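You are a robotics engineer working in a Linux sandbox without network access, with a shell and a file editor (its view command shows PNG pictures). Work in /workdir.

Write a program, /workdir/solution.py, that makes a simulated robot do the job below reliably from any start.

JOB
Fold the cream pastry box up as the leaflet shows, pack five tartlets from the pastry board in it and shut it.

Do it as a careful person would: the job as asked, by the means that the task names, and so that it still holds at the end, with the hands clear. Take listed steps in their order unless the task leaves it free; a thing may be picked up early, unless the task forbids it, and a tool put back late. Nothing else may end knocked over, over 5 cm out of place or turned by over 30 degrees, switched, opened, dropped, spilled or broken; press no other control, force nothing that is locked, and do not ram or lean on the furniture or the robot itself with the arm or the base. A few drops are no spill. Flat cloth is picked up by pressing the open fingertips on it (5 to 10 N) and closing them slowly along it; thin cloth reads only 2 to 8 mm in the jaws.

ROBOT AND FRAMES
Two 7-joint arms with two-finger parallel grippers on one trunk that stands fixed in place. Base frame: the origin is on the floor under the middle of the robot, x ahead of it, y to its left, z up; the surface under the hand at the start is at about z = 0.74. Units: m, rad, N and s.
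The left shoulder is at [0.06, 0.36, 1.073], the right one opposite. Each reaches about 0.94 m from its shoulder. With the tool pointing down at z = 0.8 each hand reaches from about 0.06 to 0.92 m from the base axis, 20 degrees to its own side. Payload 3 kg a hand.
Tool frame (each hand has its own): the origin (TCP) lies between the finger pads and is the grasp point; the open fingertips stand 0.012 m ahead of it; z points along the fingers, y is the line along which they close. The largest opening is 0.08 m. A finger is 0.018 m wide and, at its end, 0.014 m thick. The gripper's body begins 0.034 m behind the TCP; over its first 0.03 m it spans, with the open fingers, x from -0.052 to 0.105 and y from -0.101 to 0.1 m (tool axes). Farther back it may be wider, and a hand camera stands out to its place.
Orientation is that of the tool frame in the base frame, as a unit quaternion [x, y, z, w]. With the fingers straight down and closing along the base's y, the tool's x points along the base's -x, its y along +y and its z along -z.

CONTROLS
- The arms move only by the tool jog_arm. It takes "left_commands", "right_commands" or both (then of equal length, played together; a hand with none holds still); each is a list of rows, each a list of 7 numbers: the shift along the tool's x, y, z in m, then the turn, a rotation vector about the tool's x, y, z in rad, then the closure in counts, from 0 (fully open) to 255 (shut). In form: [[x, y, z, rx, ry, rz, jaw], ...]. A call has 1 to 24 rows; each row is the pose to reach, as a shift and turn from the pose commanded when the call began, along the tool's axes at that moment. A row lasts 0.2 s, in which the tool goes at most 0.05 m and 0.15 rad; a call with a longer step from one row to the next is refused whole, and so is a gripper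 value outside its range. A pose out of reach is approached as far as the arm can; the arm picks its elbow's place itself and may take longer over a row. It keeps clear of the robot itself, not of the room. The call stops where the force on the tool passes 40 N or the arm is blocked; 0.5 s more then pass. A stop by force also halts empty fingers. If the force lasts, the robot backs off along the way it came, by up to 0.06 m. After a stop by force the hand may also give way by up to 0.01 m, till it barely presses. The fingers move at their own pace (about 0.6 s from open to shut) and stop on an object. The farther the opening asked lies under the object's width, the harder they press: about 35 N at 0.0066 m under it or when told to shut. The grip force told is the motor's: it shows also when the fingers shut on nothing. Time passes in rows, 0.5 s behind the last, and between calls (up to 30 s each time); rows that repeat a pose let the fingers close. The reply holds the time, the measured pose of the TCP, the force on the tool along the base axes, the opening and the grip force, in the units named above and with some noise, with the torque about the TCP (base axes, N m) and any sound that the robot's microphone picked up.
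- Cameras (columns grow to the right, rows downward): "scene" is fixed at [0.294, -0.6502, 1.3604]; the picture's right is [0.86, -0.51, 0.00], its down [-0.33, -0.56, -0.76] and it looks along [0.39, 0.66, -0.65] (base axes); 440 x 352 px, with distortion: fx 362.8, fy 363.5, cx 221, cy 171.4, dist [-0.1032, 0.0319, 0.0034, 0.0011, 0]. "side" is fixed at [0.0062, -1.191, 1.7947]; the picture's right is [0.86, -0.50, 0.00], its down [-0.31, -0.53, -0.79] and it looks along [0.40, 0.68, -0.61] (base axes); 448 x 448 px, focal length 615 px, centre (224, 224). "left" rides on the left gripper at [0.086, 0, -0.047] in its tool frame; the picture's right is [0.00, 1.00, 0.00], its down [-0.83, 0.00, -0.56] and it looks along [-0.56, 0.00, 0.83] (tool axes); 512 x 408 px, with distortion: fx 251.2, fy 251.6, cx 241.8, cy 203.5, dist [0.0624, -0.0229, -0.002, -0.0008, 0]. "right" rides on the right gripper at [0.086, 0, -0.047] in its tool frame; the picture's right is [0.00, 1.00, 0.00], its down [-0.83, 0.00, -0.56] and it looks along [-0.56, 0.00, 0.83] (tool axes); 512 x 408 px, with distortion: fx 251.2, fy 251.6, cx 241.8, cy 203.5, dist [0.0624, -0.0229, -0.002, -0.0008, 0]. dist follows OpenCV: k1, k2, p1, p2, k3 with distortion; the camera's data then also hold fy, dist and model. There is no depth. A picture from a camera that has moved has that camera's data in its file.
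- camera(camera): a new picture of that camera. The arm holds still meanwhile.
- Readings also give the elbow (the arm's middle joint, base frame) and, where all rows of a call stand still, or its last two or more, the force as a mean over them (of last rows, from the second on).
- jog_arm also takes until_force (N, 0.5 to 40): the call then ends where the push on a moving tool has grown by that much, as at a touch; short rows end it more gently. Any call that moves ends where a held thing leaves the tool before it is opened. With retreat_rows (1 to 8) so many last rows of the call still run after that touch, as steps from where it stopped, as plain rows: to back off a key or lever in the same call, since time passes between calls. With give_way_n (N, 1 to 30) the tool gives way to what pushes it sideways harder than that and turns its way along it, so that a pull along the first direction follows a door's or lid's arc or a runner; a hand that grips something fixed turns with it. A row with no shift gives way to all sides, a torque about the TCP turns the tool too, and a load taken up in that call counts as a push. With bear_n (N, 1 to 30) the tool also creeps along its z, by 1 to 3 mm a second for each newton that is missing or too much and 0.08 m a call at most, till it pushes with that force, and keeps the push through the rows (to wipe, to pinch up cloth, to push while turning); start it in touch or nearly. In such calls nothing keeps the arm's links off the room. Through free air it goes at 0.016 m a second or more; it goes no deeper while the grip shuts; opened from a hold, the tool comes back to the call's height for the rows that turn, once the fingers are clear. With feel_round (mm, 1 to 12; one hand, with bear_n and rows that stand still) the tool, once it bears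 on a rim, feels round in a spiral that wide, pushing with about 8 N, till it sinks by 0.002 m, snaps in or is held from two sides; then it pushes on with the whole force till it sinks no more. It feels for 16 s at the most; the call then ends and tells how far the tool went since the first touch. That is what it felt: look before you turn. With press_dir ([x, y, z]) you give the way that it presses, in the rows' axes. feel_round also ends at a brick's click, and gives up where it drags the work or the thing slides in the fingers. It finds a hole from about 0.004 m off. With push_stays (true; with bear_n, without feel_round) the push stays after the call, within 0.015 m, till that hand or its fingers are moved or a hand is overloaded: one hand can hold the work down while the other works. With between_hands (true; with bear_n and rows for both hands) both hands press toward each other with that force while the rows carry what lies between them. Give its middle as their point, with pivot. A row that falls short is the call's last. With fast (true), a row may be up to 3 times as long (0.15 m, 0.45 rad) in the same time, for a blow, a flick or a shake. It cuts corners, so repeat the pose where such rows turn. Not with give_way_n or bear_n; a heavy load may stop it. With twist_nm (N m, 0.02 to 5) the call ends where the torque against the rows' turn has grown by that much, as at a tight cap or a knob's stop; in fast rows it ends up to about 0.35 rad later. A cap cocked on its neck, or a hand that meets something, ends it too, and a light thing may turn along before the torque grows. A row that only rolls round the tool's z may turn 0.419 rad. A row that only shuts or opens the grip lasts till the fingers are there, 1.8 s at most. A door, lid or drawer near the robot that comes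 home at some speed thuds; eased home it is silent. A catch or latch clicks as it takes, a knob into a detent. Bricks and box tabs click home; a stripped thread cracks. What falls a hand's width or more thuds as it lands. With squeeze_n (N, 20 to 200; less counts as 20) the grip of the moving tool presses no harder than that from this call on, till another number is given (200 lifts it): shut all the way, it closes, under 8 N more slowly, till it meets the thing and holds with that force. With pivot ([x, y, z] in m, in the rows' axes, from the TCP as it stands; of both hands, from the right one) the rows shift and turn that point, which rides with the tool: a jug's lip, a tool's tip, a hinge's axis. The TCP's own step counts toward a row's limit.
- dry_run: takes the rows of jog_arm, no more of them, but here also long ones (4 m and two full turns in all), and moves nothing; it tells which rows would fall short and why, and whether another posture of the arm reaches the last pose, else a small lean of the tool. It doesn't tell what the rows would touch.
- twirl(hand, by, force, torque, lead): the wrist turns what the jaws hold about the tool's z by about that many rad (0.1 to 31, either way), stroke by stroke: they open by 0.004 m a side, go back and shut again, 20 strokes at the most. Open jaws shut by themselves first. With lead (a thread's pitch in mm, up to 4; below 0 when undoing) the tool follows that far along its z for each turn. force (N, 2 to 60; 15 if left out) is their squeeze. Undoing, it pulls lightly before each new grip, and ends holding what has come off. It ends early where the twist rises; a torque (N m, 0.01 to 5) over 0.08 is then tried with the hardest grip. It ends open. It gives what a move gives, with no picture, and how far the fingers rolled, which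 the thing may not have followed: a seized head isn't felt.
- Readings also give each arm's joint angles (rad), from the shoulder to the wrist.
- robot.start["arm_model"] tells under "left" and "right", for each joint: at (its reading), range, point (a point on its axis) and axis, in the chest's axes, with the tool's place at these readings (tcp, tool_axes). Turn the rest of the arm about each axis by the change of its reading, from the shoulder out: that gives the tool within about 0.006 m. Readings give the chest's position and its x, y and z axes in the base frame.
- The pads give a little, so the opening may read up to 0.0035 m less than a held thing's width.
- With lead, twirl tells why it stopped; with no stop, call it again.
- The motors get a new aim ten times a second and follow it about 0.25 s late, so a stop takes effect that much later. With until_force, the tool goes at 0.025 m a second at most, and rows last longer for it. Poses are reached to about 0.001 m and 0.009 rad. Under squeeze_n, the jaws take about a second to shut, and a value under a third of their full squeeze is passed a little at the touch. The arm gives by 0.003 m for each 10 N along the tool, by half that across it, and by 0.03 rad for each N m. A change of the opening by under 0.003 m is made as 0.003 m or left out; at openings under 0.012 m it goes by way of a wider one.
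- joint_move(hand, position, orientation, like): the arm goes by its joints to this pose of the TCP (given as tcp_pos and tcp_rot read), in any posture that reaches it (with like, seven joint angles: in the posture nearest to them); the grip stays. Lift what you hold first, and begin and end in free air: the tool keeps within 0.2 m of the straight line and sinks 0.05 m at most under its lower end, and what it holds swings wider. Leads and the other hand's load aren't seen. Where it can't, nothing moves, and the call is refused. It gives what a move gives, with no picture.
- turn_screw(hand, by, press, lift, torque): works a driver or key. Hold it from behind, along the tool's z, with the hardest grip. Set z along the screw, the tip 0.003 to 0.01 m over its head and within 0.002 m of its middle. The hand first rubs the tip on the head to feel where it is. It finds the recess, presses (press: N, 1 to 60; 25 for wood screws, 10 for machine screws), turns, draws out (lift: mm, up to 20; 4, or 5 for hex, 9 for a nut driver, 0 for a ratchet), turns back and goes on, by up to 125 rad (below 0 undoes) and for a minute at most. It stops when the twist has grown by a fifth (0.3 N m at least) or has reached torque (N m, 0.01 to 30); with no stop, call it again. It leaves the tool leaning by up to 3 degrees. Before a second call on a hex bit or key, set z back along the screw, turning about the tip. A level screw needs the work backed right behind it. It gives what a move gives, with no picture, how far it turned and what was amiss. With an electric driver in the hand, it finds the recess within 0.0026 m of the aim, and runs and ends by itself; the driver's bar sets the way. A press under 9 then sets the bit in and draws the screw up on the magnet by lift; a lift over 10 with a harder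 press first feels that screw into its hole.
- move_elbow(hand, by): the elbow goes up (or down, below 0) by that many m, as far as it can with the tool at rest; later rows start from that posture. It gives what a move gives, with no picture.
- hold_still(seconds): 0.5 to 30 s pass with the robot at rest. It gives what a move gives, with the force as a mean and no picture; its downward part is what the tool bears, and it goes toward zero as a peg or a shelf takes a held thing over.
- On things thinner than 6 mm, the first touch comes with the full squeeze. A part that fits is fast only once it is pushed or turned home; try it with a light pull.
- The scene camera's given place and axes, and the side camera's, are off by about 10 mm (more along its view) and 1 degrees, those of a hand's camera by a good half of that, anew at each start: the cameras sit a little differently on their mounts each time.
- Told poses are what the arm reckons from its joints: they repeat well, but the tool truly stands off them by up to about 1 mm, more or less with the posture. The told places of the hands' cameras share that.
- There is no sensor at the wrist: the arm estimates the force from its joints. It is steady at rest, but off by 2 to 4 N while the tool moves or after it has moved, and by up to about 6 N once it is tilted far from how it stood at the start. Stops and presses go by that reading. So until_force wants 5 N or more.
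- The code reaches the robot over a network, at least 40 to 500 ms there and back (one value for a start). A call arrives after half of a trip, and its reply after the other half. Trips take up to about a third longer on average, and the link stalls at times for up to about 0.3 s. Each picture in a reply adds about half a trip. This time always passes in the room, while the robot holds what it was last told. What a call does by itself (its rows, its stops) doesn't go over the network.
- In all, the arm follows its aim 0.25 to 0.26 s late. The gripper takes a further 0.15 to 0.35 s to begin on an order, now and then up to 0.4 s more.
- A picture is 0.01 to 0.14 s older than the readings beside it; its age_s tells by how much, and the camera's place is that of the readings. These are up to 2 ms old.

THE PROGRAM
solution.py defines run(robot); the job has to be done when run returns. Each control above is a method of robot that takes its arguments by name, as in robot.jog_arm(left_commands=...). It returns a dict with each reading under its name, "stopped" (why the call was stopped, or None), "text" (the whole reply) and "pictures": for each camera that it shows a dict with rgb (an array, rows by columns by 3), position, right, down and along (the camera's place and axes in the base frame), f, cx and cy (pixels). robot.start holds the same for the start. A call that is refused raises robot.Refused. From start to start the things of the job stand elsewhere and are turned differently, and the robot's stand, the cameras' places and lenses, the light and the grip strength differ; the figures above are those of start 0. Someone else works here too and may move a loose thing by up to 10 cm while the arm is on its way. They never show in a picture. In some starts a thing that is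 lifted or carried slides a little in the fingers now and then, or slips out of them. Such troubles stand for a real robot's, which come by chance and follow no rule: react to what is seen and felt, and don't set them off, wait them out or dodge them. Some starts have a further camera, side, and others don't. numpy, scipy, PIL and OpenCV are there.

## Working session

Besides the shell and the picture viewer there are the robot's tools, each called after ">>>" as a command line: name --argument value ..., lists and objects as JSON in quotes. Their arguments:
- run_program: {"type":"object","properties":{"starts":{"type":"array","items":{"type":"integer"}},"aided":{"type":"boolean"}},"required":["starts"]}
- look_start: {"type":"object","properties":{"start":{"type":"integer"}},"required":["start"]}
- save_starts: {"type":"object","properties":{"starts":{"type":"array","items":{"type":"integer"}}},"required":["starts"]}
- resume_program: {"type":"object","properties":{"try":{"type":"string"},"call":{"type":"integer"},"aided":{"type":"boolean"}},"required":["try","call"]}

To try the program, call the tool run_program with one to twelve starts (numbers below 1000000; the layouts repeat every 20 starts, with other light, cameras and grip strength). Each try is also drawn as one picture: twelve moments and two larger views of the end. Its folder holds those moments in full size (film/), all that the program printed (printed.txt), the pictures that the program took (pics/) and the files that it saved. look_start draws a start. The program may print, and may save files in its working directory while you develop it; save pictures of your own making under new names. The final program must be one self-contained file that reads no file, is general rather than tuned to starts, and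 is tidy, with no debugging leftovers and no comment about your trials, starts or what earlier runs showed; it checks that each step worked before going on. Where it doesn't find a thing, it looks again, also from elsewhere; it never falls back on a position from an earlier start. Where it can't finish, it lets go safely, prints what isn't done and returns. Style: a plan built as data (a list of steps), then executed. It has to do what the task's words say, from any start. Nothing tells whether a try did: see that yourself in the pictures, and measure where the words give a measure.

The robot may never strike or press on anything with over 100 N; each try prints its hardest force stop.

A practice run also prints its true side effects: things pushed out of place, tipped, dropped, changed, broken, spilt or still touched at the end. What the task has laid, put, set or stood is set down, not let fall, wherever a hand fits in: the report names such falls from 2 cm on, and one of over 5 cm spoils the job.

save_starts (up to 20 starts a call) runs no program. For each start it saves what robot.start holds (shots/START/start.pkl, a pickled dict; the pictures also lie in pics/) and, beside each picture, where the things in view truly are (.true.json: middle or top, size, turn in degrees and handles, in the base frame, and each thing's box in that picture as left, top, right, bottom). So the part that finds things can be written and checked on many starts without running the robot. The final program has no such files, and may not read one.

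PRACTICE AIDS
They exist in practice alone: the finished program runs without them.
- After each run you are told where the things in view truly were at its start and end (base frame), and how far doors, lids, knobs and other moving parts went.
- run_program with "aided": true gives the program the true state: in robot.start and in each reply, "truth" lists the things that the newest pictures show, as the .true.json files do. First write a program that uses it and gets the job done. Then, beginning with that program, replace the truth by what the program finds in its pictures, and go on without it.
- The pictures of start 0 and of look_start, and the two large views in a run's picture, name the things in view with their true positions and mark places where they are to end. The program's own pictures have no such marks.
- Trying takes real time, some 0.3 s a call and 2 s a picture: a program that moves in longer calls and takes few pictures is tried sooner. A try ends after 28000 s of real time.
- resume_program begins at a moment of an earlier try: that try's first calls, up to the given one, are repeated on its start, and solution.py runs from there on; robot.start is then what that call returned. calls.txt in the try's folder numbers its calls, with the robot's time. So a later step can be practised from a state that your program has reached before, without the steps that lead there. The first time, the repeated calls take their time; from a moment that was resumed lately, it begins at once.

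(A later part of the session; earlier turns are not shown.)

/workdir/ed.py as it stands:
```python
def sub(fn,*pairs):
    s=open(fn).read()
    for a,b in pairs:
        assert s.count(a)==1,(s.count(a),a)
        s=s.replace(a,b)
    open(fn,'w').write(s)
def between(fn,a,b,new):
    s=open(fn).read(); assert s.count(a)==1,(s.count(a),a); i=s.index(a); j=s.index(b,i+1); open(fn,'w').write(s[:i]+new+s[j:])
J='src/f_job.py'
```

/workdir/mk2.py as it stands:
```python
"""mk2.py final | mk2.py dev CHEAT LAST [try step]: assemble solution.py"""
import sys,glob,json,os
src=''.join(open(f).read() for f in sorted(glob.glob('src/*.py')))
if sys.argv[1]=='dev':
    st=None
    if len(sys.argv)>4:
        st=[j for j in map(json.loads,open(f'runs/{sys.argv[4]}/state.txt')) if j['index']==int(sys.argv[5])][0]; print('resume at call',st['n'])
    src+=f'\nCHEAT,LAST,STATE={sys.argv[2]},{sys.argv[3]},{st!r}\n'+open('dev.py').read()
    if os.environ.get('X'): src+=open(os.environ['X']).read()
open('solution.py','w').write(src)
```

```bash
cd /workdir && sed -n 1,420p src/f_job.py
```

```text
# ---------------------------------------------------------------------------
# The job
# ---------------------------------------------------------------------------

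SIGN = {'near': 1, 'far': -1, 'back': 1, 'front': -1}
CAMERA_SIDE = {'left': -Y, 'right': Y}  # in the box's frame: the left hand works from the front, the right from behind
SPOTS = [(42, 40, X), (-42, 40, X), (42, -31, X), (-42, -31, X), (0, 4, Y)]  # in the box: x, y, line of the jaws


class Job:
    """What the robot knows of the scene, and the actions that the plan is made of."""

    def __init__(self, robot):
        self.robot, self.arms = robot, Arms(robot)
        self.mounts = {hand: Mount() for hand in HANDS}
        self.box = Box(640, -150, 180, 740)
        self.overview, self.edge, self.board, self.home = {}, None, None, None
        self.packed, self.carried = [], None
        self.attempt = 0

    # ----- looking and holding -----

    def move(self, **goals):
        self.arms.play(**{hand: self.arms.route(hand, goal, self.box.table + 120) for hand, goal in goals.items()})

    def move_near(self, **goals):
        """For viewpoints, which need not be met exactly."""
        with suppress(OutOfReach):
            self.move(**goals)

    def parked(self, hand):
        place = (600, 200, 210) if hand == 'left' else (620, -420, 180)
        return Pose(place + Z * self.box.table, leaning(OUTWARD[hand], 0), 80)

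    def watching(self, hand):
        """Where a hand's camera overlooks the box."""
        if self.box.folds['back wall'] > 30:
            eye = np.array((-50, -230, 300) if hand == 'left' else (220, 150, 300))
            return gaze(self.box.world(eye), self.box.yaw + bearing(eye), 40)
        y = -110 if hand == 'left' else 215 if self.box.folds['front wall'] > 70 else 100
        return self.box.pose((0, y, 165), CAMERA_SIDE[hand])

    def picture(self, hand):
        return View(self.robot.camera(camera=hand)['pictures'][hand], self.mounts[hand], self.arms.balls(hand),
                    self.edge and (self.edge, self.box.table))

    def look(self, hands, changed=()):
        """Finds the box with these hands' cameras: from where they are, else from higher up and farther out."""
        for swing in (25, 90, 180):
            views = [self.picture(hand) for hand in hands]
            box = locate(views, self.box, changed, 110 + swing // 2, swing)
            if shown(views, box):
                self.box = box
                return views
            self.move_near(**{hand: shifted(self.arms.aim[hand], 50 * Z + 20 * OUTWARD[hand]) for hand in hands})
        raise Failed('the box is not to be seen')

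    def confirm(self, hand, limit=22):
        """Looks again while the other hand is at the box, which must not have strayed meanwhile."""
        before = self.box
        self.look([hand])
        if self.box.distance(before) > limit:
            raise Failed('the box has moved')

    def inspect(self, changed=()):
        self.move_near(**{hand: self.watching(hand) for hand in HANDS})
        self.look(HANDS, changed)

    def hold(self, hand, point, lean, press):
        """Pins the card to the table with both open fingertips, aiming press below its face."""
        side = CAMERA_SIDE[hand]
        self.move(**{hand: self.box.pose((*point, 9), side, lean=lean)})
        self.arms.via(hand, [self.box.pose((*point, CARD - press), side, lean=lean)], 3)

    def check_wall(self, hand):
        if not 0.8 < self.arms.measured(hand).gap < 7:
            raise Failed('the side wall is not in the jaws')

    def lift(self, hand):
        self.arms.via(hand, [shifted(self.arms.aim[hand], 22 * Z)], 8)

    def let_go(self):
        """After a mishap: the hands open, unless one carries a tartlet, and draw back along their fingers."""
        self.arms.wait(1)
        for distance in (0, 30, 40):
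            paths = {}
            for hand in HANDS:
                self.arms.sync(hand)
                at, axes, gap = self.arms.aim[hand]
                away = -distance * axes[:, 2] * (at[2] < self.box.table + 250)
                paths[hand] = self.arms.line(hand, [Pose(at + away, axes, max(gap, 24))] * 3, 8)
            try:
                self.arms.play(**paths)
            except Failed:
                self.arms.wait(1)
        for hand in HANDS:
            self.arms.sync(hand)

    # ----- getting ready -----

    def survey(self):
        """Finds the blank, the table's edge and the pastry board from high above."""
        right, left = ((-180, 200), (-320, 100), (-80, 330))[self.attempt % 3]
        self.move(right=gaze((460, right, 1190), 180, 22), left=gaze((480, left, 1170), 180, 24))
        self.overview = {hand: self.picture(hand) for hand in HANDS}
        self.box = locate([self.overview['right']], Box(640, right, 180, self.box.table), reach=240, swing=180)
        if not shown([self.overview['right']], self.box):
            raise Failed('the blank is not to be seen')
        self.measure_room()
        for hand in HANDS:
            self.arms.elbow_out(hand, self.parked(hand))

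    def measure_room(self):
        self.edge = find_table_edge(self.overview['right'], self.box.table)
        tartlets = find_tartlets(self.overview['left'], self.box.table + BOARD[2])
        if len(tartlets) < 3:
            raise Failed('the tartlets are not to be seen')
        self.board = find_board(self.overview['left'], np.mean(tartlets, 0), 50)

    def place_before_board(self, x, y, *zones):
        """The place (x, y), moved to the right till the board is out of these zones: (x from, x to, y up to)."""
        rim = np.concatenate([np.linspace(a, b, 30) for a, b in zip(self.board, np.roll(self.board, 1, 0))])
        limits = [point[1] - front for point in rim for low, high, front in zones if low < point[0] - x < high]
        return np.array([x, min([y, *limits]), self.box.table])

    def over_blank(self):
        self.move_near(right=self.box.pose((0, 110, 230), Y))
        self.look(['right'])

    def feel_table(self):
        """Measures the table's height by touching the blank."""
        self.over_blank()
        self.move(right=self.box.pose((0, 20, 25), Y))
        if not self.arms.touch('right', 45):
            raise Failed('no table is felt')
        self.arms.via('right', [shifted(self.arms.aim['right'], -2 * Z)])
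        self.box.table = self.arms.measured('right').at[2] - TIP - CARD
        self.move(right=self.box.pose((0, 110, 230), Y))
        self.confirm('right')

    def lay_square(self):
        """Slides the blank till its front faces the board and its near side overhangs the table's edge."""
        x = np.clip(530, self.edge + 76, self.edge + 120)
        for _ in range(14):
            self.over_blank()
            angle = wrap(180 - self.box.yaw)
            square = abs(angle) < 5
            room = 0 if abs(angle) < 15 and abs(self.box.x - x) < 40 else 50
            goal = self.place_before_board(x, -175, (-105 - room, 105 + room, 210), (-160 - room, 160 + room, 160))
            way = goal - self.box.origin
            if angle >= 5:  # the near wing is pushed: it must stay within reach, and the lid on the table
                way[0] = max(way[0], 625 - self.box.x, min(self.edge + 170 - self.box.x, 0) * (angle > 15))
            if norm(way) > (9 if square else 30):
                self.drag(way * min(1, 160 / norm(way)))
            elif not square:
                self.swing(np.clip(angle, -32, 32))
            else:
                self.home = self.box.copy()
                return
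        raise Failed('the blank does not follow')

    def drag(self, way):
        spot = 110 * Y * (max(self.box.folds['near side'], self.box.folds['far side']) > 55)
        self.hold('right', (spot - 0.12 * way @ self.box.axes)[:2], 20, 4)
        self.arms.via('right', [shifted(self.arms.aim['right'], way / 0.85)], 6)
        self.lift('right')
        self.box.add('x', way[0])
        self.box.add('y', way[1])

    def swing(self, angle):
        """Turns the blank by pushing a wing's edge sideways; beyond the table the finger reaches lower."""
        box, out, pivot = self.box, X * np.sign(angle), np.array([0, -40, 0])
        lean = 4 if angle > -15 else -12

        def at(reach, height, angle=0):
            point = out * reach + 215 * Y
            beyond = self.edge - box.world(pivot + turn(Z, angle) @ (point - pivot))[0]
            drop = np.interp(beyond, (22, 32), (0, 6))
            pose = box.pose(point + (height - drop) * Z, Y, 80, lean, out, -2.5 - 0.75 * drop, 1)
            return box.turned(pose, pivot, Z, angle)

        self.move(right=at(148, 12))
        self.arms.via('right', [at(147, 1.3), at(132, 1.3)], 3)
        self.arms.play(right=[at(132, 1.3, a) for a in np.linspace(0, angle, int(abs(angle) / 2) + 2)])
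        self.arms.via('right', [at(138, 1.3, angle), at(138, 25, angle)], 10)
        box.x, box.y, _ = box.world(pivot - turn(Z, angle) @ pivot)
        box.add('yaw', angle)

    def calibrate(self):
        """Learns how the hand cameras really sit, from views of the blank all round."""
        self.over_blank()
        sights = {'right': (((0, -150, 300), 270, 28), ((110, -60, 320), 345, 28), ((-90, -40, 320), 180, 24)),
                  'left': (((110, 190, 300), 45, 36), ((0, 200, 270), 90, 34), ((-110, 130, 320), 150, 32))}
        views = []
        for hand, eyes in sights.items():
            for eye, azimuth, pitch in eyes:
                self.move_near(**{hand: gaze(self.box.origin + eye, azimuth, pitch)})
                views.append(self.picture(hand))
            self.move(**{hand: self.parked(hand)})
            self.arms.elbow_out(hand, self.parked(hand))
        if not adjust_mounts(views, self.box):
            for mount in self.mounts.values():
                mount.error[:] = 0
            raise Failed('the views of the blank disagree')
        self.measure_room()

    # ----- sides and ears -----

    def seat(self, at, out, reach, height, give):
        """Sets the right pad against a cut edge till the arm gives by so much. Returns its depth and idle error."""
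        idle = self.arms.give('right') @ self.box.axes
        height, depth = height - idle[2], give + 1
        self.arms.via('right', [at(reach + 6, max(height, 0) + 3), at(reach + 5, height),
                                at(reach - depth, height - 1)], 3)
        for _ in range(3):
            missing = give - (self.arms.give('right') @ self.box.axes - idle) @ out
            if abs(missing) < 0.7:
                break
            depth += 1.4 * missing
            self.arms.via('right', [at(reach - depth, height - 1)], 3)
        return depth, idle

    def on_side(self, out, y, lean, tilt=-2.5):
        """Poses of the right hand's outer pad, by distance from a side's crease and height."""
        box = self.box
        return lambda reach, height: box.pose(out * (96.5 + reach) + y * Y + height * Z, Y, 80, lean, out, tilt, 1)

    def pin_for_side(self, out):
        """The left hand pins the base and is braced against the push from out."""
        self.hold('left', (-6, -40), 22, 12)
        self.arms.via('left', [shifted(self.arms.aim['left'], self.box.axes @ out * 7)], 4)
        self.confirm('right')

    def crack(self, out, give=4.3, top=25):
        """Lifts a side that lies flat on the table by the friction of a pad on its cut edge."""
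        at = self.on_side(out, 22, 3)
        self.move(right=at(56, 8))
        depth, idle = self.seat(at, out, 48, (-1.2, -2, 0.8)[self.attempt % 3], give)
        self.arms.via('right', [at(48 * cos(a) - depth - min(1, a / 10), 48 * sin(a) - idle[2])
                                for a in np.linspace(0, top, 7)[1:]])
        held = (self.arms.give('right') @ self.box.axes - idle) @ out > 1.2
        if held:
            self.arms.wait(2)
        self.arms.via('right', [at(54, 48 * sin(top) - 8), at(56, 8)], 10)
        return held

    def raise_side(self, which):
        """Lifts a side by its cut edge, far enough for a finger to get behind it."""
        out, rest = X * SIGN[which], self.box.folds[f'{which} side']
        self.pin_for_side(out)
        overhangs = self.box.world(out * 144.5)[0] < self.edge - 9 and rest < 5
        at = self.on_side(out, 22, 10, -12 if overhangs else -2.5)
        if overhangs or rest >= 5:
            self.move(right=at(56, 8))
        elif self.crack(out):
            rest = 8
            self.arms.via('right', [at(56, 8)])
        else:
            raise Failed('the pad slid off the edge')
        height = -6 if overhangs else max(2.5, 48 * sin(rest) - 7)
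        depth, idle = self.seat(at, out, 48 * cos(rest), height, 4)
        self.arms.via('right', [at(48 * cos(a) - depth * np.clip((60 - a) / 35, 0.25, 1),
                                   height + 48 * (sin(a) - sin(rest)) - idle[2]) for a in np.linspace(rest, 72, 9)[1:]])
        self.arms.wait(3)
        away = shifted(self.arms.aim['right'], self.box.axes @ out * 30)
        self.arms.via('right', [away, shifted(away, 30 * Z), self.watching('right')], 20)
        self.lift('left')

    def fold_side(self, which, end=139):
        """Folds a side well past upright, since it springs back."""
        out = X * SIGN[which]
        self.hold('left', (0, -108), 18, 10)
        self.confirm('right')
        at, start = self.on_side(out, -20, 20), min(self.box.folds[f'{which} side'] - 3, 60)
        arc = [at(48 * cos(a) + 1.5 - max(0, 60 - a) / 10, 48 * sin(a) - 9) if a <= 90 else at(*on_panel(39, a))
               for a in np.linspace(start, end, int((end - start) / 6))]
        self.move(right=at(52, 48 * sin(start) + 4))
        self.arms.via('right', [at(51, 48 * sin(start) - 11)] + arc, 8)
        self.arms.wait(6)
        self.arms.via('right', [at(39 * cos(end) + 8, 39 * sin(end) + 10), at(4, 50), at(22, 62)], 12)
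        self.move(right=self.watching('right'))
        self.lift('left')

    def fold_ear(self, which, end_of_box, end):
        """The outer finger sweeps an ear round; then the jaws press it toward its side wall."""
        hand, holder = ('right', 'left') if end_of_box == 'back' else HANDS
        out, side = X * SIGN[which], Y * SIGN[end_of_box]
        lean = 8 if (hand, which) == ('left', 'far') else 0
        self.hold(holder, *(((0, -108), 18, 10) if holder == 'left' else ((0, 110), 15, 7)))
        self.confirm(hand)
        box = self.box

        def at(x, y, gap=60, pad=1, height=18):
            return box.pose(out * x + side * y + Z * height, side, gap, lean, out, 0, pad)

        def face(angle, reach):
            return np.array([98 - reach * sin(angle) + 1.5 * cos(angle), 79.7 + reach * cos(angle) + 1.5 * sin(angle)])

        def sweep(angle):
            return at(*face(angle, 42 + angle / 15)) if angle <= 90 else at(*face(angle, 34) - (14, 0))

        def press(angle, room):
            x, y = face(angle, np.interp(angle, (90, 135), (32, 41))) + (min(1.5, room / 4 - 1.5), 0)
            return at(x, y, 98 - x + room, -1)

        end += 2 * self.attempt
        self.move(**{hand: at(114, 121.7, height=40)})
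        self.arms.via(hand, [at(114, 121.7)] + [sweep(a) for a in (*range(0, 121, 15), 132)], 9)
        self.arms.wait(1.5)
        self.arms.via(hand, [at(52, 85), at(45, 112), at(66, 122, 54, -1), at(66, 100, 54, -1)], 25)
        self.arms.via(hand, [press(*v) for v in ((90, 22), (105, 20), (120, 17), (135, 12), (145, 6), (end, 0),
                                                 (end, 0))], 9)
        self.arms.wait(6)
        self.arms.via(hand, [press(*v) for v in ((145, 8), (130, 14), (110, 20), (90, 22), (78, 22))]
                      + [shifted(press(78, 22), 55 * Z)], 15)
        self.move_near(**{hand: self.watching(hand)})
        self.lift(holder)

    # ----- the double front wall -----

    def fold_front(self):
        """The right hand holds the far side; the left raises the front wall and rolls the inner wall over it."""
        held, start = self.box.copy(), np.clip(self.box.folds['far side'], 70, 90)

        def grip(angle, up=0, gap=0, reach=27):
            point = (up ** 2 / 386 - 96.5 - reach * cos(angle), 45, 1.5 + reach * sin(angle) + up)
            return held.pose(point, Y, gap, 20, -X, angle - 90)

        self.move(right=grip(start, 0, 44, 70))
        self.arms.via('right', [grip(start, 0, gap) for gap in (44, 30, 20, 12, 0, 0, 0)], 15)
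        self.check_wall('right')
        if self.box.curl > 75:
            self.arms.via('right', [grip(90)], 10)
            self.catch_inner_wall()
        else:
            self.raise_front(grip, start)
            shift = min(70, -110 - held.y)
            held.add('y', shift)
            self.box.add('y', shift)
            self.home = held
            self.arms.play(right=self.arms.line('right', [grip(74)], 12),
                           left=self.arms.line('left', [self.box.pose((0, -150, 150), -Y)], 20))
            self.look(['left'], ['front wall'])
            if self.box.folds['front wall'] < 25:
                raise Failed('the front wall stayed down')
            self.roll_inner_wall(grip)
        self.squeeze_double_wall()
        self.arms.via('right', [grip(90, 0, 30)] * 3 + [grip(90, 0, 30, 80)], 20)

    def raise_front(self, grip, start):
        """Tips the box sideways to get the left fingers under the front flap, which they then swing up."""
        def at(y, z):
            return self.box.corner((-62, y, z), -Y, 12, 22)

        self.arms.play(right=[grip(start + (90 - start) * k, 50 * k) for k in np.arange(1, 7) / 6],
                       left=self.arms.route('left', at(-188, 60), self.box.table + 120))
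        self.arms.via('left', [at(-186, 26), at(-170.5, 26)], 10)
        shares = np.arange(1, 9) / 8
        self.arms.play(right=[grip(90 - 16 * k, 50 * (1 - k)) for k in shares],
                       left=[at(-170.5 + 13 * k ** 1.6, 26 + 4 * k) for k in shares])
        self.arms.via('left', [at(-74 - (89 - a / 18) * cos(a) - 1.5 * sin(a), 1.5 + (89 - a / 18) * sin(a))
                               for a in (24, 28, 32, 36, 42, 48, 56, 64, 72, 80, 86)], 12)
        self.arms.wait(3)
        self.arms.via('left', [at(-125, 72), at(-170, 72), at(-175, 110)], 12)

    def across_front(self, y, z, gap, tilt=0):
        """The left hand with its jaws across the front wall and its inner pad at y and z."""
        return self.box.pose((53, y, z), X, gap, 0, Y, tilt, 1)

    def roll_inner_wall(self, grip):
        """The back of the left hand's inner finger pushes the front wall upright and rolls the flap over the ears."""
        def behind(y, z, tilt, gap=12):
            return self.across_front(y - 14 * cos(tilt), z - 14 * sin(tilt), gap, tilt)

        self.move(left=behind(-168, 48, 22))
        self.arms.via('left', [behind(y, z, 22) for y, z in ((-155, 50), (-140, 62), (-125, 74), (-108, 84))], 8)
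        self.arms.play(right=self.arms.line('right', [grip(90)], 10),
                       left=[behind(-108 + 3 * k, 84 + k, 22) for k in (1, 2, 3)])
        for top, tilt in ((0, 22), (20, 18), (40, 12), (60, 6), (80, 0)):
            self.arms.via('left', [behind(*on_inner_wall(top, 0, 36), tilt, 12 + max(0, top - 20) / 2)], 6)
        for inner in (10, 25, 40, 55):
            y, z = on_inner_wall(90, inner, 36) - (6 if inner < 20 else 0, 0)
            self.arms.via('left', [self.across_front(y, z, y + 76.5)] * 2, 5)

    def catch_inner_wall(self):
        """Takes a rolled wall that has sprung open: the outer finger sets it upright, the inner comes down on it."""
        def at(y, z, tilt):
            return self.across_front(y + 38 * cos(tilt), z + 38 * sin(tilt), 38, tilt)

        self.move(left=at(-150, 45, 40))
        self.arms.via('left', [at(-130, 32, 40), at(-100, 34, 40)] + [at(-70, 40, tilt) for tilt in range(40, -1, -5)], 6)
        self.arms.via('left', [self.across_front(-34, 37, 46), self.across_front(-41, 28, 39),
                               self.across_front(-45, 21, 33)], 4)

    def squeeze_double_wall(self):
        """The left jaws fold the inner wall down against the front wall, and bite again where they stall."""
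        def through(*points):
            for point in points:
                self.arms.via('left', [self.across_front(*point)] * 2, 4)

        through((-49, 12, 27), (-52, 8, 24), (-57, 8, 19), (-62, 9, 13), (-66, 10, 8))
        for _ in range(6):
            through((-70.5, 10, 0), (-70.5, 10, 0))
            if self.arms.measured('left').gap < 10.4:
                break
            through((-66.5, 9, 8), (-66.5, 11, 8))
        through((-66.5, 9, 8), (-65.5, 8, 10), (-64, 8, 13), (-56, 10, 29))
        self.arms.via('left', [self.across_front(-56, 80, 29)], 20)

    def press_tabs(self):
        """Presses on the wall's top till the tabs have clicked into their slots."""
        def at(height):
            return self.box.pose((0, -68, height), -Y, lean=-10)

        self.move(left=at(58))
        self.arms.via('left', [at(38.5 - self.attempt / 2)], 2)
        self.arms.wait(3)
        self.arms.via('left', [at(60), at(100)], 10)
```

```bash
cd /workdir && sed -n 421,800p src/f_job.py; cat src/g_plan.py
```

```text
        if self.arms.clicks < 2 and self.attempt < 2:
            raise Failed('the tabs have not clicked')

    # ----- the lid -----

    def on_wall(self, gap=0, height=24):
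        """The left hand astride the near side wall."""
        return self.box.pose((96.5, -33, height), -Y, gap, 30)

    def take_wall(self):
        self.move(left=self.on_wall(36, 72))
        self.arms.via('left', [self.on_wall(gap) for gap in (36, 20, 12, 0, 0, 0)], 15)
        self.check_wall('left')

    def leave_wall(self):
        away = [self.box.pose((96.5, y, z), -Y, 24, 30) for y, z in ((-52, 60), (-80, 70), (-160, 110))]
        self.arms.via('left', [self.on_wall(24, 22)] * 4 + away, 20)

    def carry_tray(self, margin):
        """Moves the tray to where both hands reach its lid, with its middle at least margin from the table's edge."""
        goal = self.place_before_board(max(582, self.edge + margin), -85, (-115, 115, 93), (-160, -70, 150))
        self.home = Box(*goal[:2], 180, self.box.table, self.box.folds)
        if self.box.distance(self.home) < 20:
            return
        self.take_wall()
        self.arms.via('left', [self.on_wall(0, 28)])
        self.box = self.home.copy()
        self.arms.via('left', [self.on_wall(0, 28), self.on_wall()], 12)
        self.leave_wall()
        self.inspect()
        if self.box.distance(self.home) > 30:
            raise Failed('the tray is not in its place')

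    def behind_lid(self, point, lean=28, x=0):
        return self.box.corner(point + x * X, Y, 80, lean)

    def crease_lid(self):
        """Raises back wall and lid, creases both, and lays them back; the lid then floats above the table."""
        self.take_wall()
        tipped = [self.box.turned(self.on_wall(), -75.5 * Y, X, angle) for angle in range(10)]
        inward, length = Y * sin(28) + Z * cos(28), 178
        under = on_lid(9, 0, length) - 24 * inward
        self.arms.play(left=tipped[1::2], right=self.arms.route(
            'right', self.behind_lid(under * Y + 35 * Y + 40 * Z), self.box.table + 120))
        self.arms.via('right', [self.behind_lid(under + 30 * Y), self.behind_lid(under)], 8)
        self.arms.play(left=tipped[8::-1] + [self.on_wall(0, 22), self.on_wall(0, 20)])
        up = ([on_lid(back, 0, length) - (24 - (back - 9) / 5) * inward for back in range(12, 63, 5)]
              + [on_lid(back, 0, length - 14) for back in range(66, 91, 6)]
              + [on_lid(90, lid, length - 14) for lid in np.linspace(8, 40 + 4 * self.attempt, 6)])
        self.arms.via('right', [self.behind_lid(point) for point in up], 20)
        self.arms.wait(2)

        def before(back, lid):
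            return self.behind_lid(on_lid(back, lid, 160, -CARD / 2) - 2 * PAD * Y, 0)

        self.arms.via('right', [self.behind_lid(on_lid(*v, 164)) for v in ((90, 25), (75, 20), (55, 18), (40, 18))]
                      + [self.behind_lid(np.array(p), 0) for p in ((0, 225, 240), (0, 90, 255))] + [before(62, 22)], 35)
        self.arms.via('right', [before(*v) for v in ((52, 18), (42, 15), (32, 12), (22, 9), (12, 6), (4, 4), (0, 2),
                                                     (0, 0.5))], 30)
        self.arms.wait(3)
        self.arms.via('right', [before(*v) for v in ((0, 6), (6, 14), (10, 24))], 30)
        self.leave_wall()

    def fold_on_lid(self, spot, start, way, arc, off, dwell):
        """The right hand gets under a panel of the floating lid, the left presses the lid flat, the right folds."""
        def holder(height):
            return self.box.pose((*spot, height), -Y, lean=22)

        self.move(left=holder(42), right=start)
        self.arms.via('right', way, 8)
        self.arms.via('left', [holder(height) for height in range(19, -3, -3)], 8)
        self.arms.via('right', arc, 8)
        self.arms.wait(dwell)
        self.arms.via('right', off, 12)
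        self.arms.via('left', [holder(42)], 8)

    def fold_wing(self, which):
        out, end = X * SIGN[which], 162 + 2 * self.attempt

        def at(reach, height, tilt=0):
            return self.box.pose(out * (92 + reach) + 226 * Y + height * Z, Y, 80, 12, out, tilt, 1)

        def under(angle):
            tilt = 24 * np.clip((85 - angle) / 50, 0, 1)
            return at(40 * cos(angle) + 1.5 * sin(angle) - 8 * sin(tilt) - tilt / 10,
                      1.5 + 40 * sin(angle) - 8 * cos(tilt), -tilt)

        self.fold_on_lid((-18 * SIGN[which], 156), at(58, 30, -24), [at(50, 8, -24), under(19)],
                         [under(a) for a in range(25, 91, 5)] + [at(*on_panel(31, a)) for a in np.linspace(98, end, 9)],
                         [at(31 * cos(end) + 8, 31 * sin(end) + 10), at(4, 42), at(22, 54)], 6)

    def fold_flap(self):
        """Creases the flap only so far that it stays springy: its spring is what holds the lid shut."""
        def at(reach, height):
            return self.box.corner((-20, 260 + reach, height), Y, 12, 24)

        def under(angle):
            if angle > 66:
                return at(*on_panel(31, angle))
            return at(40 * cos(angle) + 1.5 * sin(angle) - 4 - min(80 - angle, 45) / 12, 40 * sin(angle) - 7.5)

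        self.fold_on_lid((20, 176), at(54, 50), [at(52, 13), under(30)],
                         [under(a) for a in np.linspace(36, 100 + 3 * self.attempt, 12)], [at(25, 35), at(35, 60)], 4)

    # ----- packing -----

    def tartlets(self, view):
        """Feet of the tartlets in this view: those in the box, in its frame, and the others."""
        inside, outside, table = [], [], self.box.table
        for foot in find_tartlets(view, table + BOARD[2]):
            pixel = view.pixels(foot + Z * TARTLET_HEIGHT)
            on_floor, on_table = (view.ground(pixel, table + level + TARTLET_HEIGHT) - Z * TARTLET_HEIGHT
                                  for level in (CARD, 0))
            if np.all(np.abs(self.box.local(on_floor)[:2]) < (90, 66)):
                inside.append(self.box.local(on_floor) * (1, 1, 0))
            else:
                on_board = cv2.pointPolygonTest(np.float32(self.board[:, :2]), foot[:2].tolist(), False) > 0
                outside.append(foot if on_board else on_table)
        return inside, outside

    def count_packed(self):
        self.move_near(left=gaze(self.box.world((20, -45, 235)), self.box.yaw - 90, 25),
                       right=self.box.pose((0, 290, 170), Y))
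        self.packed = self.tartlets(self.look(['left'])[0])[0]

    def holds_tartlet(self):
        """So light a grip reads nothing now and then, so it is read several times."""
        for _ in range(4):
            if self.arms.now['left_gripper_force'] > 0.35:
                return True
            self.arms.wait(0.5)
        return False

    def check_grip(self):
        if not self.holds_tartlet():
            raise Failed('the tartlet is not in the fingers')

    def grasp_for(self, foot, others):
        """The left hand round a tartlet's rim: clear of the others, leaned if it is far away or beside the box."""
        def room(azimuth):
            return min([45] + [norm(foot + reach * heading(azimuth + 90) - other)
                               for other in others for reach in (-40, 40) if norm(other - foot) > 20])

        back = (SHOULDERS['left'] - foot) * (1, 1, 0)
        lean = np.clip((norm(back) - 780) / 3, 0, 30)
        side = heading(max((bearing(back) + angle for angle in (0, -30, 30, -60, -90, -120)), key=room))
        offset = self.box.local(foot)[:2]
        beyond = np.abs(offset) - (96.5, 74)
        if beyond.max() < (110 if foot[2] < self.box.table + 6 else 50):
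            back = side = self.box.axes[:, beyond.argmax()] * np.sign(offset[beyond.argmax()])
            lean = 15
        axes = turn(np.cross(Z, back) / norm(back), lean) @ leaning(side, 0)
        return Pose(foot + Z * (17 + 5 * sin(lean)), axes, 66)

    def reach_tartlet(self):
        """Comes down over the nearest tartlet in stages, and starts anew whenever that has moved."""
        aside = ((0, 0), (-60, -90), (40, 70))[self.attempt % 3]
        self.move_near(left=gaze(self.board.mean(0) + (aside[0], 100 + aside[1], 370), 90, 20))
        view = self.picture('left')
        self.board = find_board(view, self.board.mean(0), 110)
        target, grasp, height = SHOULDERS['left'], None, None
        for _ in range(8):
            loose_ones = self.tartlets(view)[1]
            if not loose_ones:
                break
            foot = min(loose_ones, key=lambda foot: norm(foot - target))
            if height == 28 and norm(foot - target) < 8:
                return grasp
            height = 28 if height == 100 and norm(foot - target) < 15 else 100
            target, grasp = foot, self.grasp_for(foot, loose_ones)
            hover = shifted(grasp, -height * grasp.axes[:, 2])
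            self.arms.play(left=self.arms.route('left', hover, hover.at[2]))
            view = self.picture('left')
        raise Failed('no tartlet is to be seen')

    def fetch_tartlet(self):
        """Takes a tartlet lightly by its rim and brings it, low over the table, to the front of the box."""
        grasp, gap = self.reach_tartlet(), 45 - self.attempt / 3
        self.arms.via('left', [grasp], 15)
        self.arms.soften_grip('left')
        self.carried = grasp._replace(gap=gap)
        self.arms.via('left', [self.carried] * 5)
        self.arms.via('left', [shifted(self.carried, 15 * Z)], 5)
        self.check_grip()
        self.arms.via('left', [shifted(self.carried, 26 * Z), self.box.pose((0, -125, 43), -Y, gap),
                               self.box.pose((0, -112, 74), -Y, gap)], 25)

    def return_tartlet(self):
        """Takes a carried tartlet back. If none is felt, the fingers stay above its rim: it may be standing there."""
        if self.carried:
            above = shifted(self.carried, 17 * Z)
            self.move(left=above)
            place = self.carried if self.holds_tartlet() else above
            self.arms.via('left', [place] + [place._replace(gap=60)] * 4, 5)
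            self.carried = None

    def free_spot(self):
        """Where the next tartlet goes, and how the jaws lie there."""
        def room(spot):
            middle, jaws = np.array([*spot[:2], 0]), spot[2]
            return min([norm(middle + reach * jaws - other) - size for other in self.packed
                        for reach, size in ((0, 50), (33, 35), (-33, 35))], default=50)

        anywhere = ([(x, y, X) for x in range(-42, 43, 3) for y in range(-32, 41, 3)]
                    + [(x, y, Y) for x in range(-57, 58, 3) for y in range(-12, 22, 3)])
        return next((spot for spot in SPOTS if room(spot) > 2), None) or max(anywhere, key=room)

    def pack(self, count):
        """Brings the number of tartlets in the box up to count."""
        if self.attempt or count == 1:
            self.count_packed()
        if len(self.packed) >= count:
            return
        self.fetch_tartlet()
        box, (x, y, jaws), slant = self.box, self.free_spot(), norm(self.carried.axes[:2, 2])

        def at(height, gap=self.carried.gap):
            return box.pose((x, y, 9 + 12 * slant + height), np.cross(jaws, Z), gap, 0, jaws)

        self.check_grip()
        self.arms.via('left', [at(65)], 25)
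        self.confirm('right', 16)
        self.check_grip()
        self.arms.via('left', [at(10), at(3), at(0)], 12)
        self.box, self.carried = box, None
        self.arms.via('left', [at(0, 53)] * 4 + [at(20, 53), at(100, 53)], 25)
        self.count_packed()
        if len(self.packed) < count:
            raise Failed('the tartlet is not in the box')

    # ----- shutting -----

    def astride(self, lid, y=78, z=38):
        """The right hand with one fingertip behind the back wall and the other on the lid."""
        tilt = 90 - lid + np.degrees(np.arcsin(((49.5 - z) * sin(lid) + 1.5 + (74 - y) * cos(lid)) / 80))
        return self.box.pose((0, y, z), X, 80, 0, Y, -tilt, 1)

    def steady(self, height, y=0):
        """The left fingertips on the front wall's top, the hand leaned out of the lid's way."""
        return self.box.pose((0, y - 70.5 + PAD * cos(48), height), -Y, lean=48)

    def catch_lid(self):
        """Takes a lid that has sprung up halfway: the right hand comes from behind and sets the back wall upright."""
        goal, back = self.astride(34), self.box.axes @ Y
        start = np.interp(self.box.folds['back wall'] + self.box.folds['lid'], (35, 100, 140), (200, 100, 50))
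        self.move(left=self.steady(70, -70), right=shifted(goal, start * back))
        self.arms.via('left', [self.steady(54, -15), self.steady(52), self.steady(44)], 5)
        self.arms.via('right', [shifted(goal, 40 * back - 8 * Z), goal, self.astride(42)], 5)
        self.arms.via('left', [self.steady(54), self.steady(58, -20), self.steady(75, -80),
                               self.box.pose((0, -170, 120), -Y, lean=15)], 12)
        self.arms.via('right', [self.astride(lid) for lid in (49, 56, 63)], 5)

    def bring_lid_over(self):
        """The left hand pins the box by its front wall while the right brings the lid over till its wings are in."""
        bend, inward, steady = self.box.folds['lid'], Y * sin(32) + Z * cos(32), self.steady

        def under(back, depth):
            return self.behind_lid(on_lid(back - 0.75 * bend, bend, 139.5) - depth * inward, 32, -18)

        def over(*way):
            return [self.behind_lid(on_lid(90, lid, reach), 28, -18) for lid, reach in way]

        self.move(left=steady(60), right=self.behind_lid(325 * Y + 60 * Z, 32, -18))
        self.arms.via('left', [steady(44)], 3)
        self.arms.via('right', [self.behind_lid(320 * Y + 16 * Z, 32, -18), under(9, 14)], 10)
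        self.arms.via('right', [under(back, 16 - (back - 9) / 12) for back in range(13, 59, 5)]
                      + [self.behind_lid(on_lid(back - 0.75 * bend, bend, 124), 30, -18) for back in range(66, 91, 6)],
                      20)
        self.arms.via('right', over((10, 116), (17, 110), (24, 105), (30, 102), (34, 102), (38, 102), (42, 102)), 12)
        self.arms.via('left', [steady(54), steady(58, -20), steady(75, -80)], 12)
        self.arms.via('right', over((46, 102), (50, 102), (56, 101), (62, 99)), 6)

    def straddle_hinge(self):
        """The left hand keeps the lid down while the right one turns to hold both lid and back wall."""
        def on_top(rise, y=0):
            return self.box.pose(on_lid(90, 63, 127) + (28, y + PAD * cos(36), rise), -Y, lean=36)

        self.arms.via('left', [on_top(22, -95), on_top(14, -10)], 25)
        self.arms.via('left', [on_top(6), on_top(-1.5)], 4)
        off, goal, back = shifted(self.arms.aim['right'], 14 * Z), self.astride(63), self.box.axes @ Y
        self.arms.via('right', [off, shifted(off, 100 * back), shifted(goal, 32 * back + 18 * Z)], 20)
        self.arms.via('right', [shifted(goal, 8 * back + 5 * Z), goal], 5)
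        self.arms.via('left', [on_top(15)], 4)
        self.arms.via('left', [on_top(20, -80), self.box.pose((0, -170, 120), -Y, lean=15)])

    def tuck_flap(self):
        """The left hand bends the flap in behind the front wall while the right lowers the lid."""
        def at(point):
            return self.box.corner(point + 18 * X, -Y, 80, 40)

        rest = on_flap(63, self.box.folds['flap'], 28)
        self.arms.via('left', [at(rest - 45 * Y + 10 * Z)], 20)
        self.arms.via('left', [at(rest - 10 * Y + 8 * Z)]
                      + [at(on_flap(63.5, angle - 63.5, 28) + 2 * Y) for angle in (118, 130, 142, 154, 160)], 9)
        for lid, y, z in ((66, -59.5, 79), (68, -59, 74), (70, -58.5, 69), (72, -58.5, 66), (74, -58.5, 65),
                          (76, -58.5, 65), (78, -59.5, 65)):
            self.arms.play(left=self.arms.line('left', [at(y * Y + z * Z)], 3),
                           right=self.arms.line('right', [self.astride(lid)], 3))
        self.arms.via('left', [at(-75 * Y + 70 * Z), at(-120 * Y + 90 * Z)], 8)

    def press_lid(self):
        for lid in (81, 84, 87, 89, 90.5):
            self.arms.via('right', [self.astride(lid)], 4)
        self.arms.wait(6)
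        self.arms.via('right', [self.astride(85), self.astride(70), self.astride(60, 90, 60),
                                self.box.pose((0, 130, 150), X, 80, 0, Y, -20, 1)], 10)
        self.arms.wait(4)

    def shut(self):
        if self.box.folds['back wall'] + self.box.folds['lid'] > 160:
            self.move(right=self.astride(65, 88, 55))
            self.arms.via('right', [self.astride(70)], 4)
            return self.press_lid()
        if self.box.folds['back wall'] + self.box.folds['lid'] > 35:
            self.catch_lid()
        else:
            self.bring_lid_over()
            self.straddle_hinge()
        self.box.folds.update({'back wall': 88, 'lid': 65})
        self.confirm('left')
        self.arms.via('right', [self.astride(63)], 4)
        self.tuck_flap()
        self.press_lid()

    # ----- carrying out a step -----

    def put_back(self):
        """Brings the box back to its working place if it has strayed from there."""
        if self.home and self.box.distance(self.home) > 45:
            if self.box.is_tray:
                self.carry_tray(self.home.x - self.edge)
            else:
                self.lay_square()
                self.inspect()

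    def carry_out(self, step):
        """Does a step and checks it, as often as it allows. Tells whether it is done."""
        middles = {name: sum(span) / 2 / len(names.split(' + '))
                   for names, span in step.rests.items() for name in names.split(' + ')}
        for self.attempt in range(step.tries):
            try:
                self.return_tartlet()
                if self.attempt and (step.rests or self.box.is_tray):
                    self.inspect(list(middles))
                self.put_back()
                step.action(self, *step.arguments)
                if not step.rests:
                    return True
                self.box.folds.update(middles)
                self.inspect(list(middles))
                angles = {names: sum(self.box.folds[name] for name in names.split(' + ')) for names in step.rests}
                wrong = [f'the {names} rests at {angles[names]:.0f} degrees'
                         for names, (low, high) in step.rests.items() if not low <= angles[names] <= high]
                if not wrong:
                    return True
                print(f'{step.name}: {", ".join(wrong)}')
            except (Failed, self.robot.Refused) as trouble:
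                print(f'{step.name}: {trouble}')
                self.let_go()
        return False

    def stand_clear(self):
        """Sets down what the left hand still carries, and takes both hands away."""
        try:
            self.return_tartlet()
            self.move(**{hand: self.parked(hand) for hand in HANDS})
        except (Failed, self.robot.Refused) as trouble:
            print(f'standing clear: {trouble}')
            self.let_go()


# rests: the angles between which these creases, or sums of them, must rest once the hands are off.
Step = namedtuple('Step', 'name action arguments rests tries', defaults=((), {}, 4))
DOUBLE_WALL = {'near side': (75, 105), 'far side': (75, 105), 'front wall': (80, 100),
               'wall top + inner wall': (150, 210)}

PLAN = [
    Step('find the blank and the pastry board', Job.survey),
    Step('feel the height of the table', Job.feel_table),
    Step('lay the blank square', Job.lay_square),
    Step('calibrate the hand cameras', Job.calibrate),
    Step('set the blank in its place', Job.lay_square),
    *[Step(f'raise the {which} side', Job.raise_side, (which,), {f'{which} side': (20, 60)}, 12)
      for which in ('near', 'far')],
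    *[Step(f'fold the {which} side up', Job.fold_side, (which,), {f'{which} side': (68, 92)})
      for which in ('far', 'near')],
    *[Step(f'fold the {which} {end} ear in', Job.fold_ear, (which, end, angle), {f'{which} {end} ear': (80, 100)})
      for end, angle in (('back', 154), ('front', 152)) for which in ('near', 'far')],
    Step('raise the front wall and roll the inner wall over', Job.fold_front, (), DOUBLE_WALL),
    Step('press the tabs into their slots', Job.press_tabs, (), DOUBLE_WALL),
    Step('move the tray within reach', Job.carry_tray, (68,)),
    Step('crease the back wall and the lid', Job.crease_lid, (), {'back wall': (2, 14), 'lid': (2, 14)}),
    *[Step(f'fold the {which} wing in', Job.fold_wing, (which,), {f'{which} wing': (82, 100)})
      for which in ('far', 'near')],
    Step('fold the flap in', Job.fold_flap, (), {'flap': (38, 68)}),
    Step('move the tray wholly onto the table', Job.carry_tray, (115,)),
    *[Step(f'pack tartlet {count}', Job.pack, (count,), tries=8) for count in range(1, 6)],
    Step('shut the lid', Job.shut, (), {'back wall + lid': (172, 188), 'flap': (55, 117)}),
]


def run(robot):
    job = Job(robot)
    for index, step in enumerate(PLAN):
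        if not job.carry_out(step):
            print('Not done:', '; '.join(step.name for step in PLAN[index:]))
            break
    else:
        print('Done: the box is folded, packed and shut.')
    job.stand_clear()
```

```bash
cd /workdir && python3 - <<'E'
from ed import *
sub('src/f_job.py',("for lid in (81, 84, 87, 89, 90.5):","for lid in (81, 84, 87, 89, 91, 92.5):"))
E
python3 mk2.py dev 0 26 065_start81 26; cat dev.py | head -80
```

```text
resume at call 390


# ===== development harness (not part of the final program) =====
import sys, pickle, json, base64, time as _time, traceback
np.set_printoptions(suppress=True, precision=1, linewidth=200)
FLAT = {'': (0, 0), 'right side': (96.5, 0), 'left side': (-96.5, 0), 'back wall': (0, 74), 'front wall': (0, -74), 'lid': (0, 122), 'wall top': (0, -122), 'inner wall': (0, -129), 'lid flap': (0, 260)}
def log(*a):
    with open('log.txt', 'a') as f: f.write(' '.join(map(str, a)) + '\n')
def myname(n): return n.replace('cream pastry box', '').strip().replace('right', 'near').replace('left', 'far').replace('lid wing', 'wing').replace('lid flap', 'flap')
def short(n): return ''.join(w[0] for w in n.split()).upper() if ' ' in n else n
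def truebox(truth, last=None):
    parts = {t['name'].replace('cream pastry box', '').strip(): t for t in truth if t['name'].startswith('cream')}
    P = []; Q = []
    for n, q in FLAT.items():
        p = parts[n].get('pivot', parts[n].get('centre')) if n in parts else (0, 0, 1)
        if p[2] < 0.7435: P.append(p[:2]); Q.append(q)
    if '' in parts and not P: P = [parts['']['centre'][:2]]; Q = [(0, 0)]
    if not P or ('' not in parts and len(P) < 3): b = last.copy() if last else Box(0, 0, 0, 740.)
    else:
        P = np.array(P) * 1000; Q = np.array(Q, float); yaw = parts['']['yaw'] if '' in parts else None
        if len(P) > 3 or yaw is None:
            p = P - P.mean(0); q = Q - Q.mean(0); y = np.degrees(np.arctan2((q[:, 0] * p[:, 1] - q[:, 1] * p[:, 0]).sum(), (p * q).sum()))
            yaw = y if yaw is None else yaw + np.clip(wrap(y - yaw), -.5, .5)
        o = P.mean(0) - turn(Z, yaw)[:2, :2] @ Q.mean(0); b = Box(*o, yaw % 360, 740., last.folds if last else None)
    for n, t in parts.items():
        if myname(n) in b.folds: b.folds[myname(n)] = t['now']
    b.tilt = parts['']['tilt'] if '' in parts else 0
    return b
class Proxy:
    def __init__(s, robot):
        s.r = robot; s.n = 0; s.Refused = robot.Refused; s.start = robot.start; s.true = None; s.shown = {}; s.job = None; s.t = 0; s.tarts = []; s.npic = 0
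        s.note(robot.start)
    def note(s, r):
        s.t = r.get('time_s', s.t)
        if r.get('truth'):
            s.true = truebox(r['truth'], s.true); s.truth = r['truth']
            s.tarts = [np.array(t['centre']) * 1000 for t in r['truth'] if t['name'] == 'tartlet']
    def state(s):
        if not s.true: return ''
        b = s.true; out = ''
        pose = f'({b.x:.0f} {b.y:.0f} {b.yaw:.0f}{" t%d" % b.tilt if b.tilt else ""})'
        if s.shown.get('pose') != pose: out += pose; s.shown['pose'] = pose
        for n, v in b.folds.items():
            if abs(v - s.shown.get(n, 0)) > 1.5: out += f' {short(n)}={v:.0f}'; s.shown[n] = v
        return out
    def __getattr__(s, name):
        def call(**kw):
            f = sys._getframe(1)
            while f and not (isinstance(f.f_locals.get('self'), Job) and f.f_code.co_name not in ('move', 'move_near', 'picture', 'lift', 'look', 'inspect', 'confirm')): f = f.f_back
            tag = f'{f.f_code.co_name}:{f.f_lineno - f.f_code.co_firstlineno}' if f else ''
            r = getattr(s.r, name)(**kw); s.n += 1; s.note(r); msg = ''
            if name == 'camera': return r
            if name == 'jog_arm':
                for h in HANDS:
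                    if kw.get(h + '_commands'):
                        at, ax, _ = s.job.arms.aim[h]; row = kw[h + '_commands'][-1]; B = s.job.box.axes
                        e = (1000 * np.array(r[h + '_tcp_pos']) - at - ax @ row[:3] * 1000) @ B; F = np.array(r[h + '_ft_force']) @ B
                        msg += f' {h[0]}' + (f' e{e}' if norm(e) > 1.5 else '') + (f' F{np.rint(F).astype(int)}' if norm(F) > 4.5 else '') + (f' g{r[h + "_finger_gap"] * 1000:.1f}/{r[h + "_gripper_force"]}' if r[h + '_gripper_force'] > 0.5 else '')
            extra = [l for l in r['text'].split('\n') if l and not l.startswith(('time_s', 'left_', 'right_', 'chest', 'left joints', 'right joints')) and l != '{}']
            log(f'#{s.n} {s.t:.0f}s {tag}{" still" if name == "hold_still" else ""}{msg} |{s.state()}', *[e[:170] for e in extra])
            with open('joints.txt', 'a') as g: g.write(json.dumps([s.n, tag, r['left_joint angles'], r['right_joint angles']]) + '\n')
            return r
        return call
def report(job, views, guess, changed, kind):
    P = job.robot; T = P.true; b = job.box
    if not T: return
    d = np.array([b.x - T.x, b.y - T.y, 0]) @ T.axes
    sup = support(views, b) if views else (0, 1)
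    log(f'  {kind} d=({d[0]:.1f} {d[1]:.1f} {wrap(b.yaw - T.yaw):.1f}) s={sup[0] / max(sup[1], 1):.2f}/{sup[0]:.0f}', *[f'{short(n)}={b.folds[n]:.0f}/{T.folds[n]:.0f}' for n in CREASES if n in changed or abs(b.folds[n] - T.folds[n]) > 4])
def flat(b): return dict(x=float(b.x), y=float(b.y), yaw=float(b.yaw), table=float(b.table), folds={k: float(v) for k, v in b.folds.items()})
_look, _picture, _carry_out, _tartlets = Job.look, Job.picture, Job.carry_out, Job.tartlets
def dev_picture(self, hand):
    v = _picture(self, hand); P = self.robot; v.n = P.n
    with open('views.txt', 'a') as f: f.write(json.dumps(dict(n=P.n, hand=hand, edge=self.edge, balls=[[*map(float, p), r] for p, r in self.arms.balls(hand)], mount=self.mounts[hand].error.tolist(), true=P.true and flat(P.true), tarts=[t.tolist() for t in P.tarts])) + '\n')
    return v
def dev_look(self, hands, changed=()):
    guess = self.box.copy(); views = []
    try: views = _look(self, hands, changed)
    except Failed:
        if not CHEAT: raise
```

>>> resume_program --try "065_start81" --call 390 --aided true

```text
start 81: the program ran to its end; ended at 808 s after 39 calls; force stops 0; side effects: none; picture: runs/067_start81/film.png
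truly, at the start (base frame, m): cream pastry box middle [0.592, -0.176, 0.741], turned 169.0 degrees; tartlet middle [0.627, 0.204, 0.761], turned -88.0 degrees; cream pastry box inside top [0.591, -0.177, 0.743], turned 169.0 degrees; tartlet middle [0.697, 0.261, 0.761], turned -13.0 degrees; tartlet middle [0.704, 0.171, 0.761], turned -63.0 degrees; tartlet middle [0.62, 0.294, 0.761], turned -38.0 degrees; tartlet middle [0.549, 0.238, 0.761], turned -113.0 degrees; pastry board middle [0.642, 0.241, 0.746], turned -113.0 degrees; cream pastry box right side middle [0.473, -0.153, 0.741], turned to 0.0 degrees (shut 90.0, open 0.0); cream pastry box back wall middle [0.573, -0.272, 0.741], turned to -0.0 degrees (shut 90.0, open 0.0); cream pastry box front wall middle [0.611, -0.079, 0.741], turned to -0.0 degrees (shut 90.0, open 0.0); cream pastry box right back ear middle [0.455, -0.248, 0.741], turned to 0.0 degrees (shut 90.0, open 0.0); cream pastry box wall top middle [0.616, -0.052, 0.741], turned to -0.0 degrees (shut 90.0, open 0.0); cream pastry box right front ear middle [0.493, -0.054, 0.741], turned to -0.0 degrees (shut 90.0, open 0.0); cream pastry box left side middle [0.71, -0.199, 0.741], turned to 0.0 degrees (shut 90.0, open 0.0); cream pastry box inner wall middle [0.621, -0.026, 0.741], turned to 0.0 degrees (shut 90.0, open 0.0)
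truly, at the end (base frame, m): cream pastry box middle [0.583, -0.087, 0.741], turned 180.0 degrees; tartlet middle [0.541, -0.127, 0.752], turned 170.0 degrees; cream pastry box inside top [0.583, -0.089, 0.743], turned 180.0 degrees; tartlet middle [0.624, -0.128, 0.752], turned -99.0 degrees; tartlet middle [0.541, -0.053, 0.752], turned -164.0 degrees; tartlet middle [0.625, -0.055, 0.752], turned -97.0 degrees; tartlet middle [0.583, -0.089, 0.752], turned -48.0 degrees; pastry board middle [0.642, 0.241, 0.746], turned -113.0 degrees; cream pastry box wall top middle [0.583, -0.016, 0.789], turned to 92.4 degrees (shut 90.0, open 0.0); cream pastry box front wall middle [0.583, -0.013, 0.766], turned to 89.4 degrees (shut 90.0, open 0.0); cream pastry box inner wall middle [0.583, -0.02, 0.766], turned to 86.7 degrees (shut 90.0, open 0.0); cream pastry box left front ear middle [0.651, -0.017, 0.766], turned to 89.6 degrees (shut 90.0, open 0.0); cream pastry box lid flap middle [0.583, -0.024, 0.765], turned to 85.0 degrees (shut 90.0, open 0.0); cream pastry box right front ear middle [0.516, -0.016, 0.766], turned to 89.6 degrees (shut 90.0, open 0.0); cream pastry box back wall middle [0.582, -0.162, 0.766], turned to 87.5 degrees (shut 90.0, open 0.0); cream pastry box left back ear middle [0.652, -0.159, 0.766], turned to 89.4 degrees (shut 90.0, open 0.0)
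truly, parts that move: cream pastry box right side turns from 90 (shut) to 0 (open) degrees: 0 at the start, 0 to 135.6 on the way, 89.9 at the end; cream pastry box back wall turns from 90 (shut) to 0 (open) degrees: -0 at the start, -0.6 to 90.5 on the way, 87.5 at the end; cream pastry box front wall turns from 90 (shut) to 0 (open) degrees: -0 at the start, -0 to 91.2 on the way, 89.4 at the end; cream pastry box right back ear turns from 90 (shut) to 0 (open) degrees: 0 at the start, -1.7 to 156.9 on the way, 89.4 at the end; cream pastry box wall top turns from 90 (shut) to 0 (open) degrees: -0 at the start, -0 to 98.1 on the way, 92.4 at the end; cream pastry box right front ear turns from 90 (shut) to 0 (open) degrees: -0 at the start, -1.6 to 152.2 on the way, 89.6 at the end; cream pastry box left side turns from 90 (shut) to 0 (open) degrees: 0 at the start, 0 to 136.4 on the way, 89.6 at the end; cream pastry box inner wall turns from 90 (shut) to 0 (open) degrees: 0 at the start, 0 to 108.9 on the way, 86.7 at the end
```

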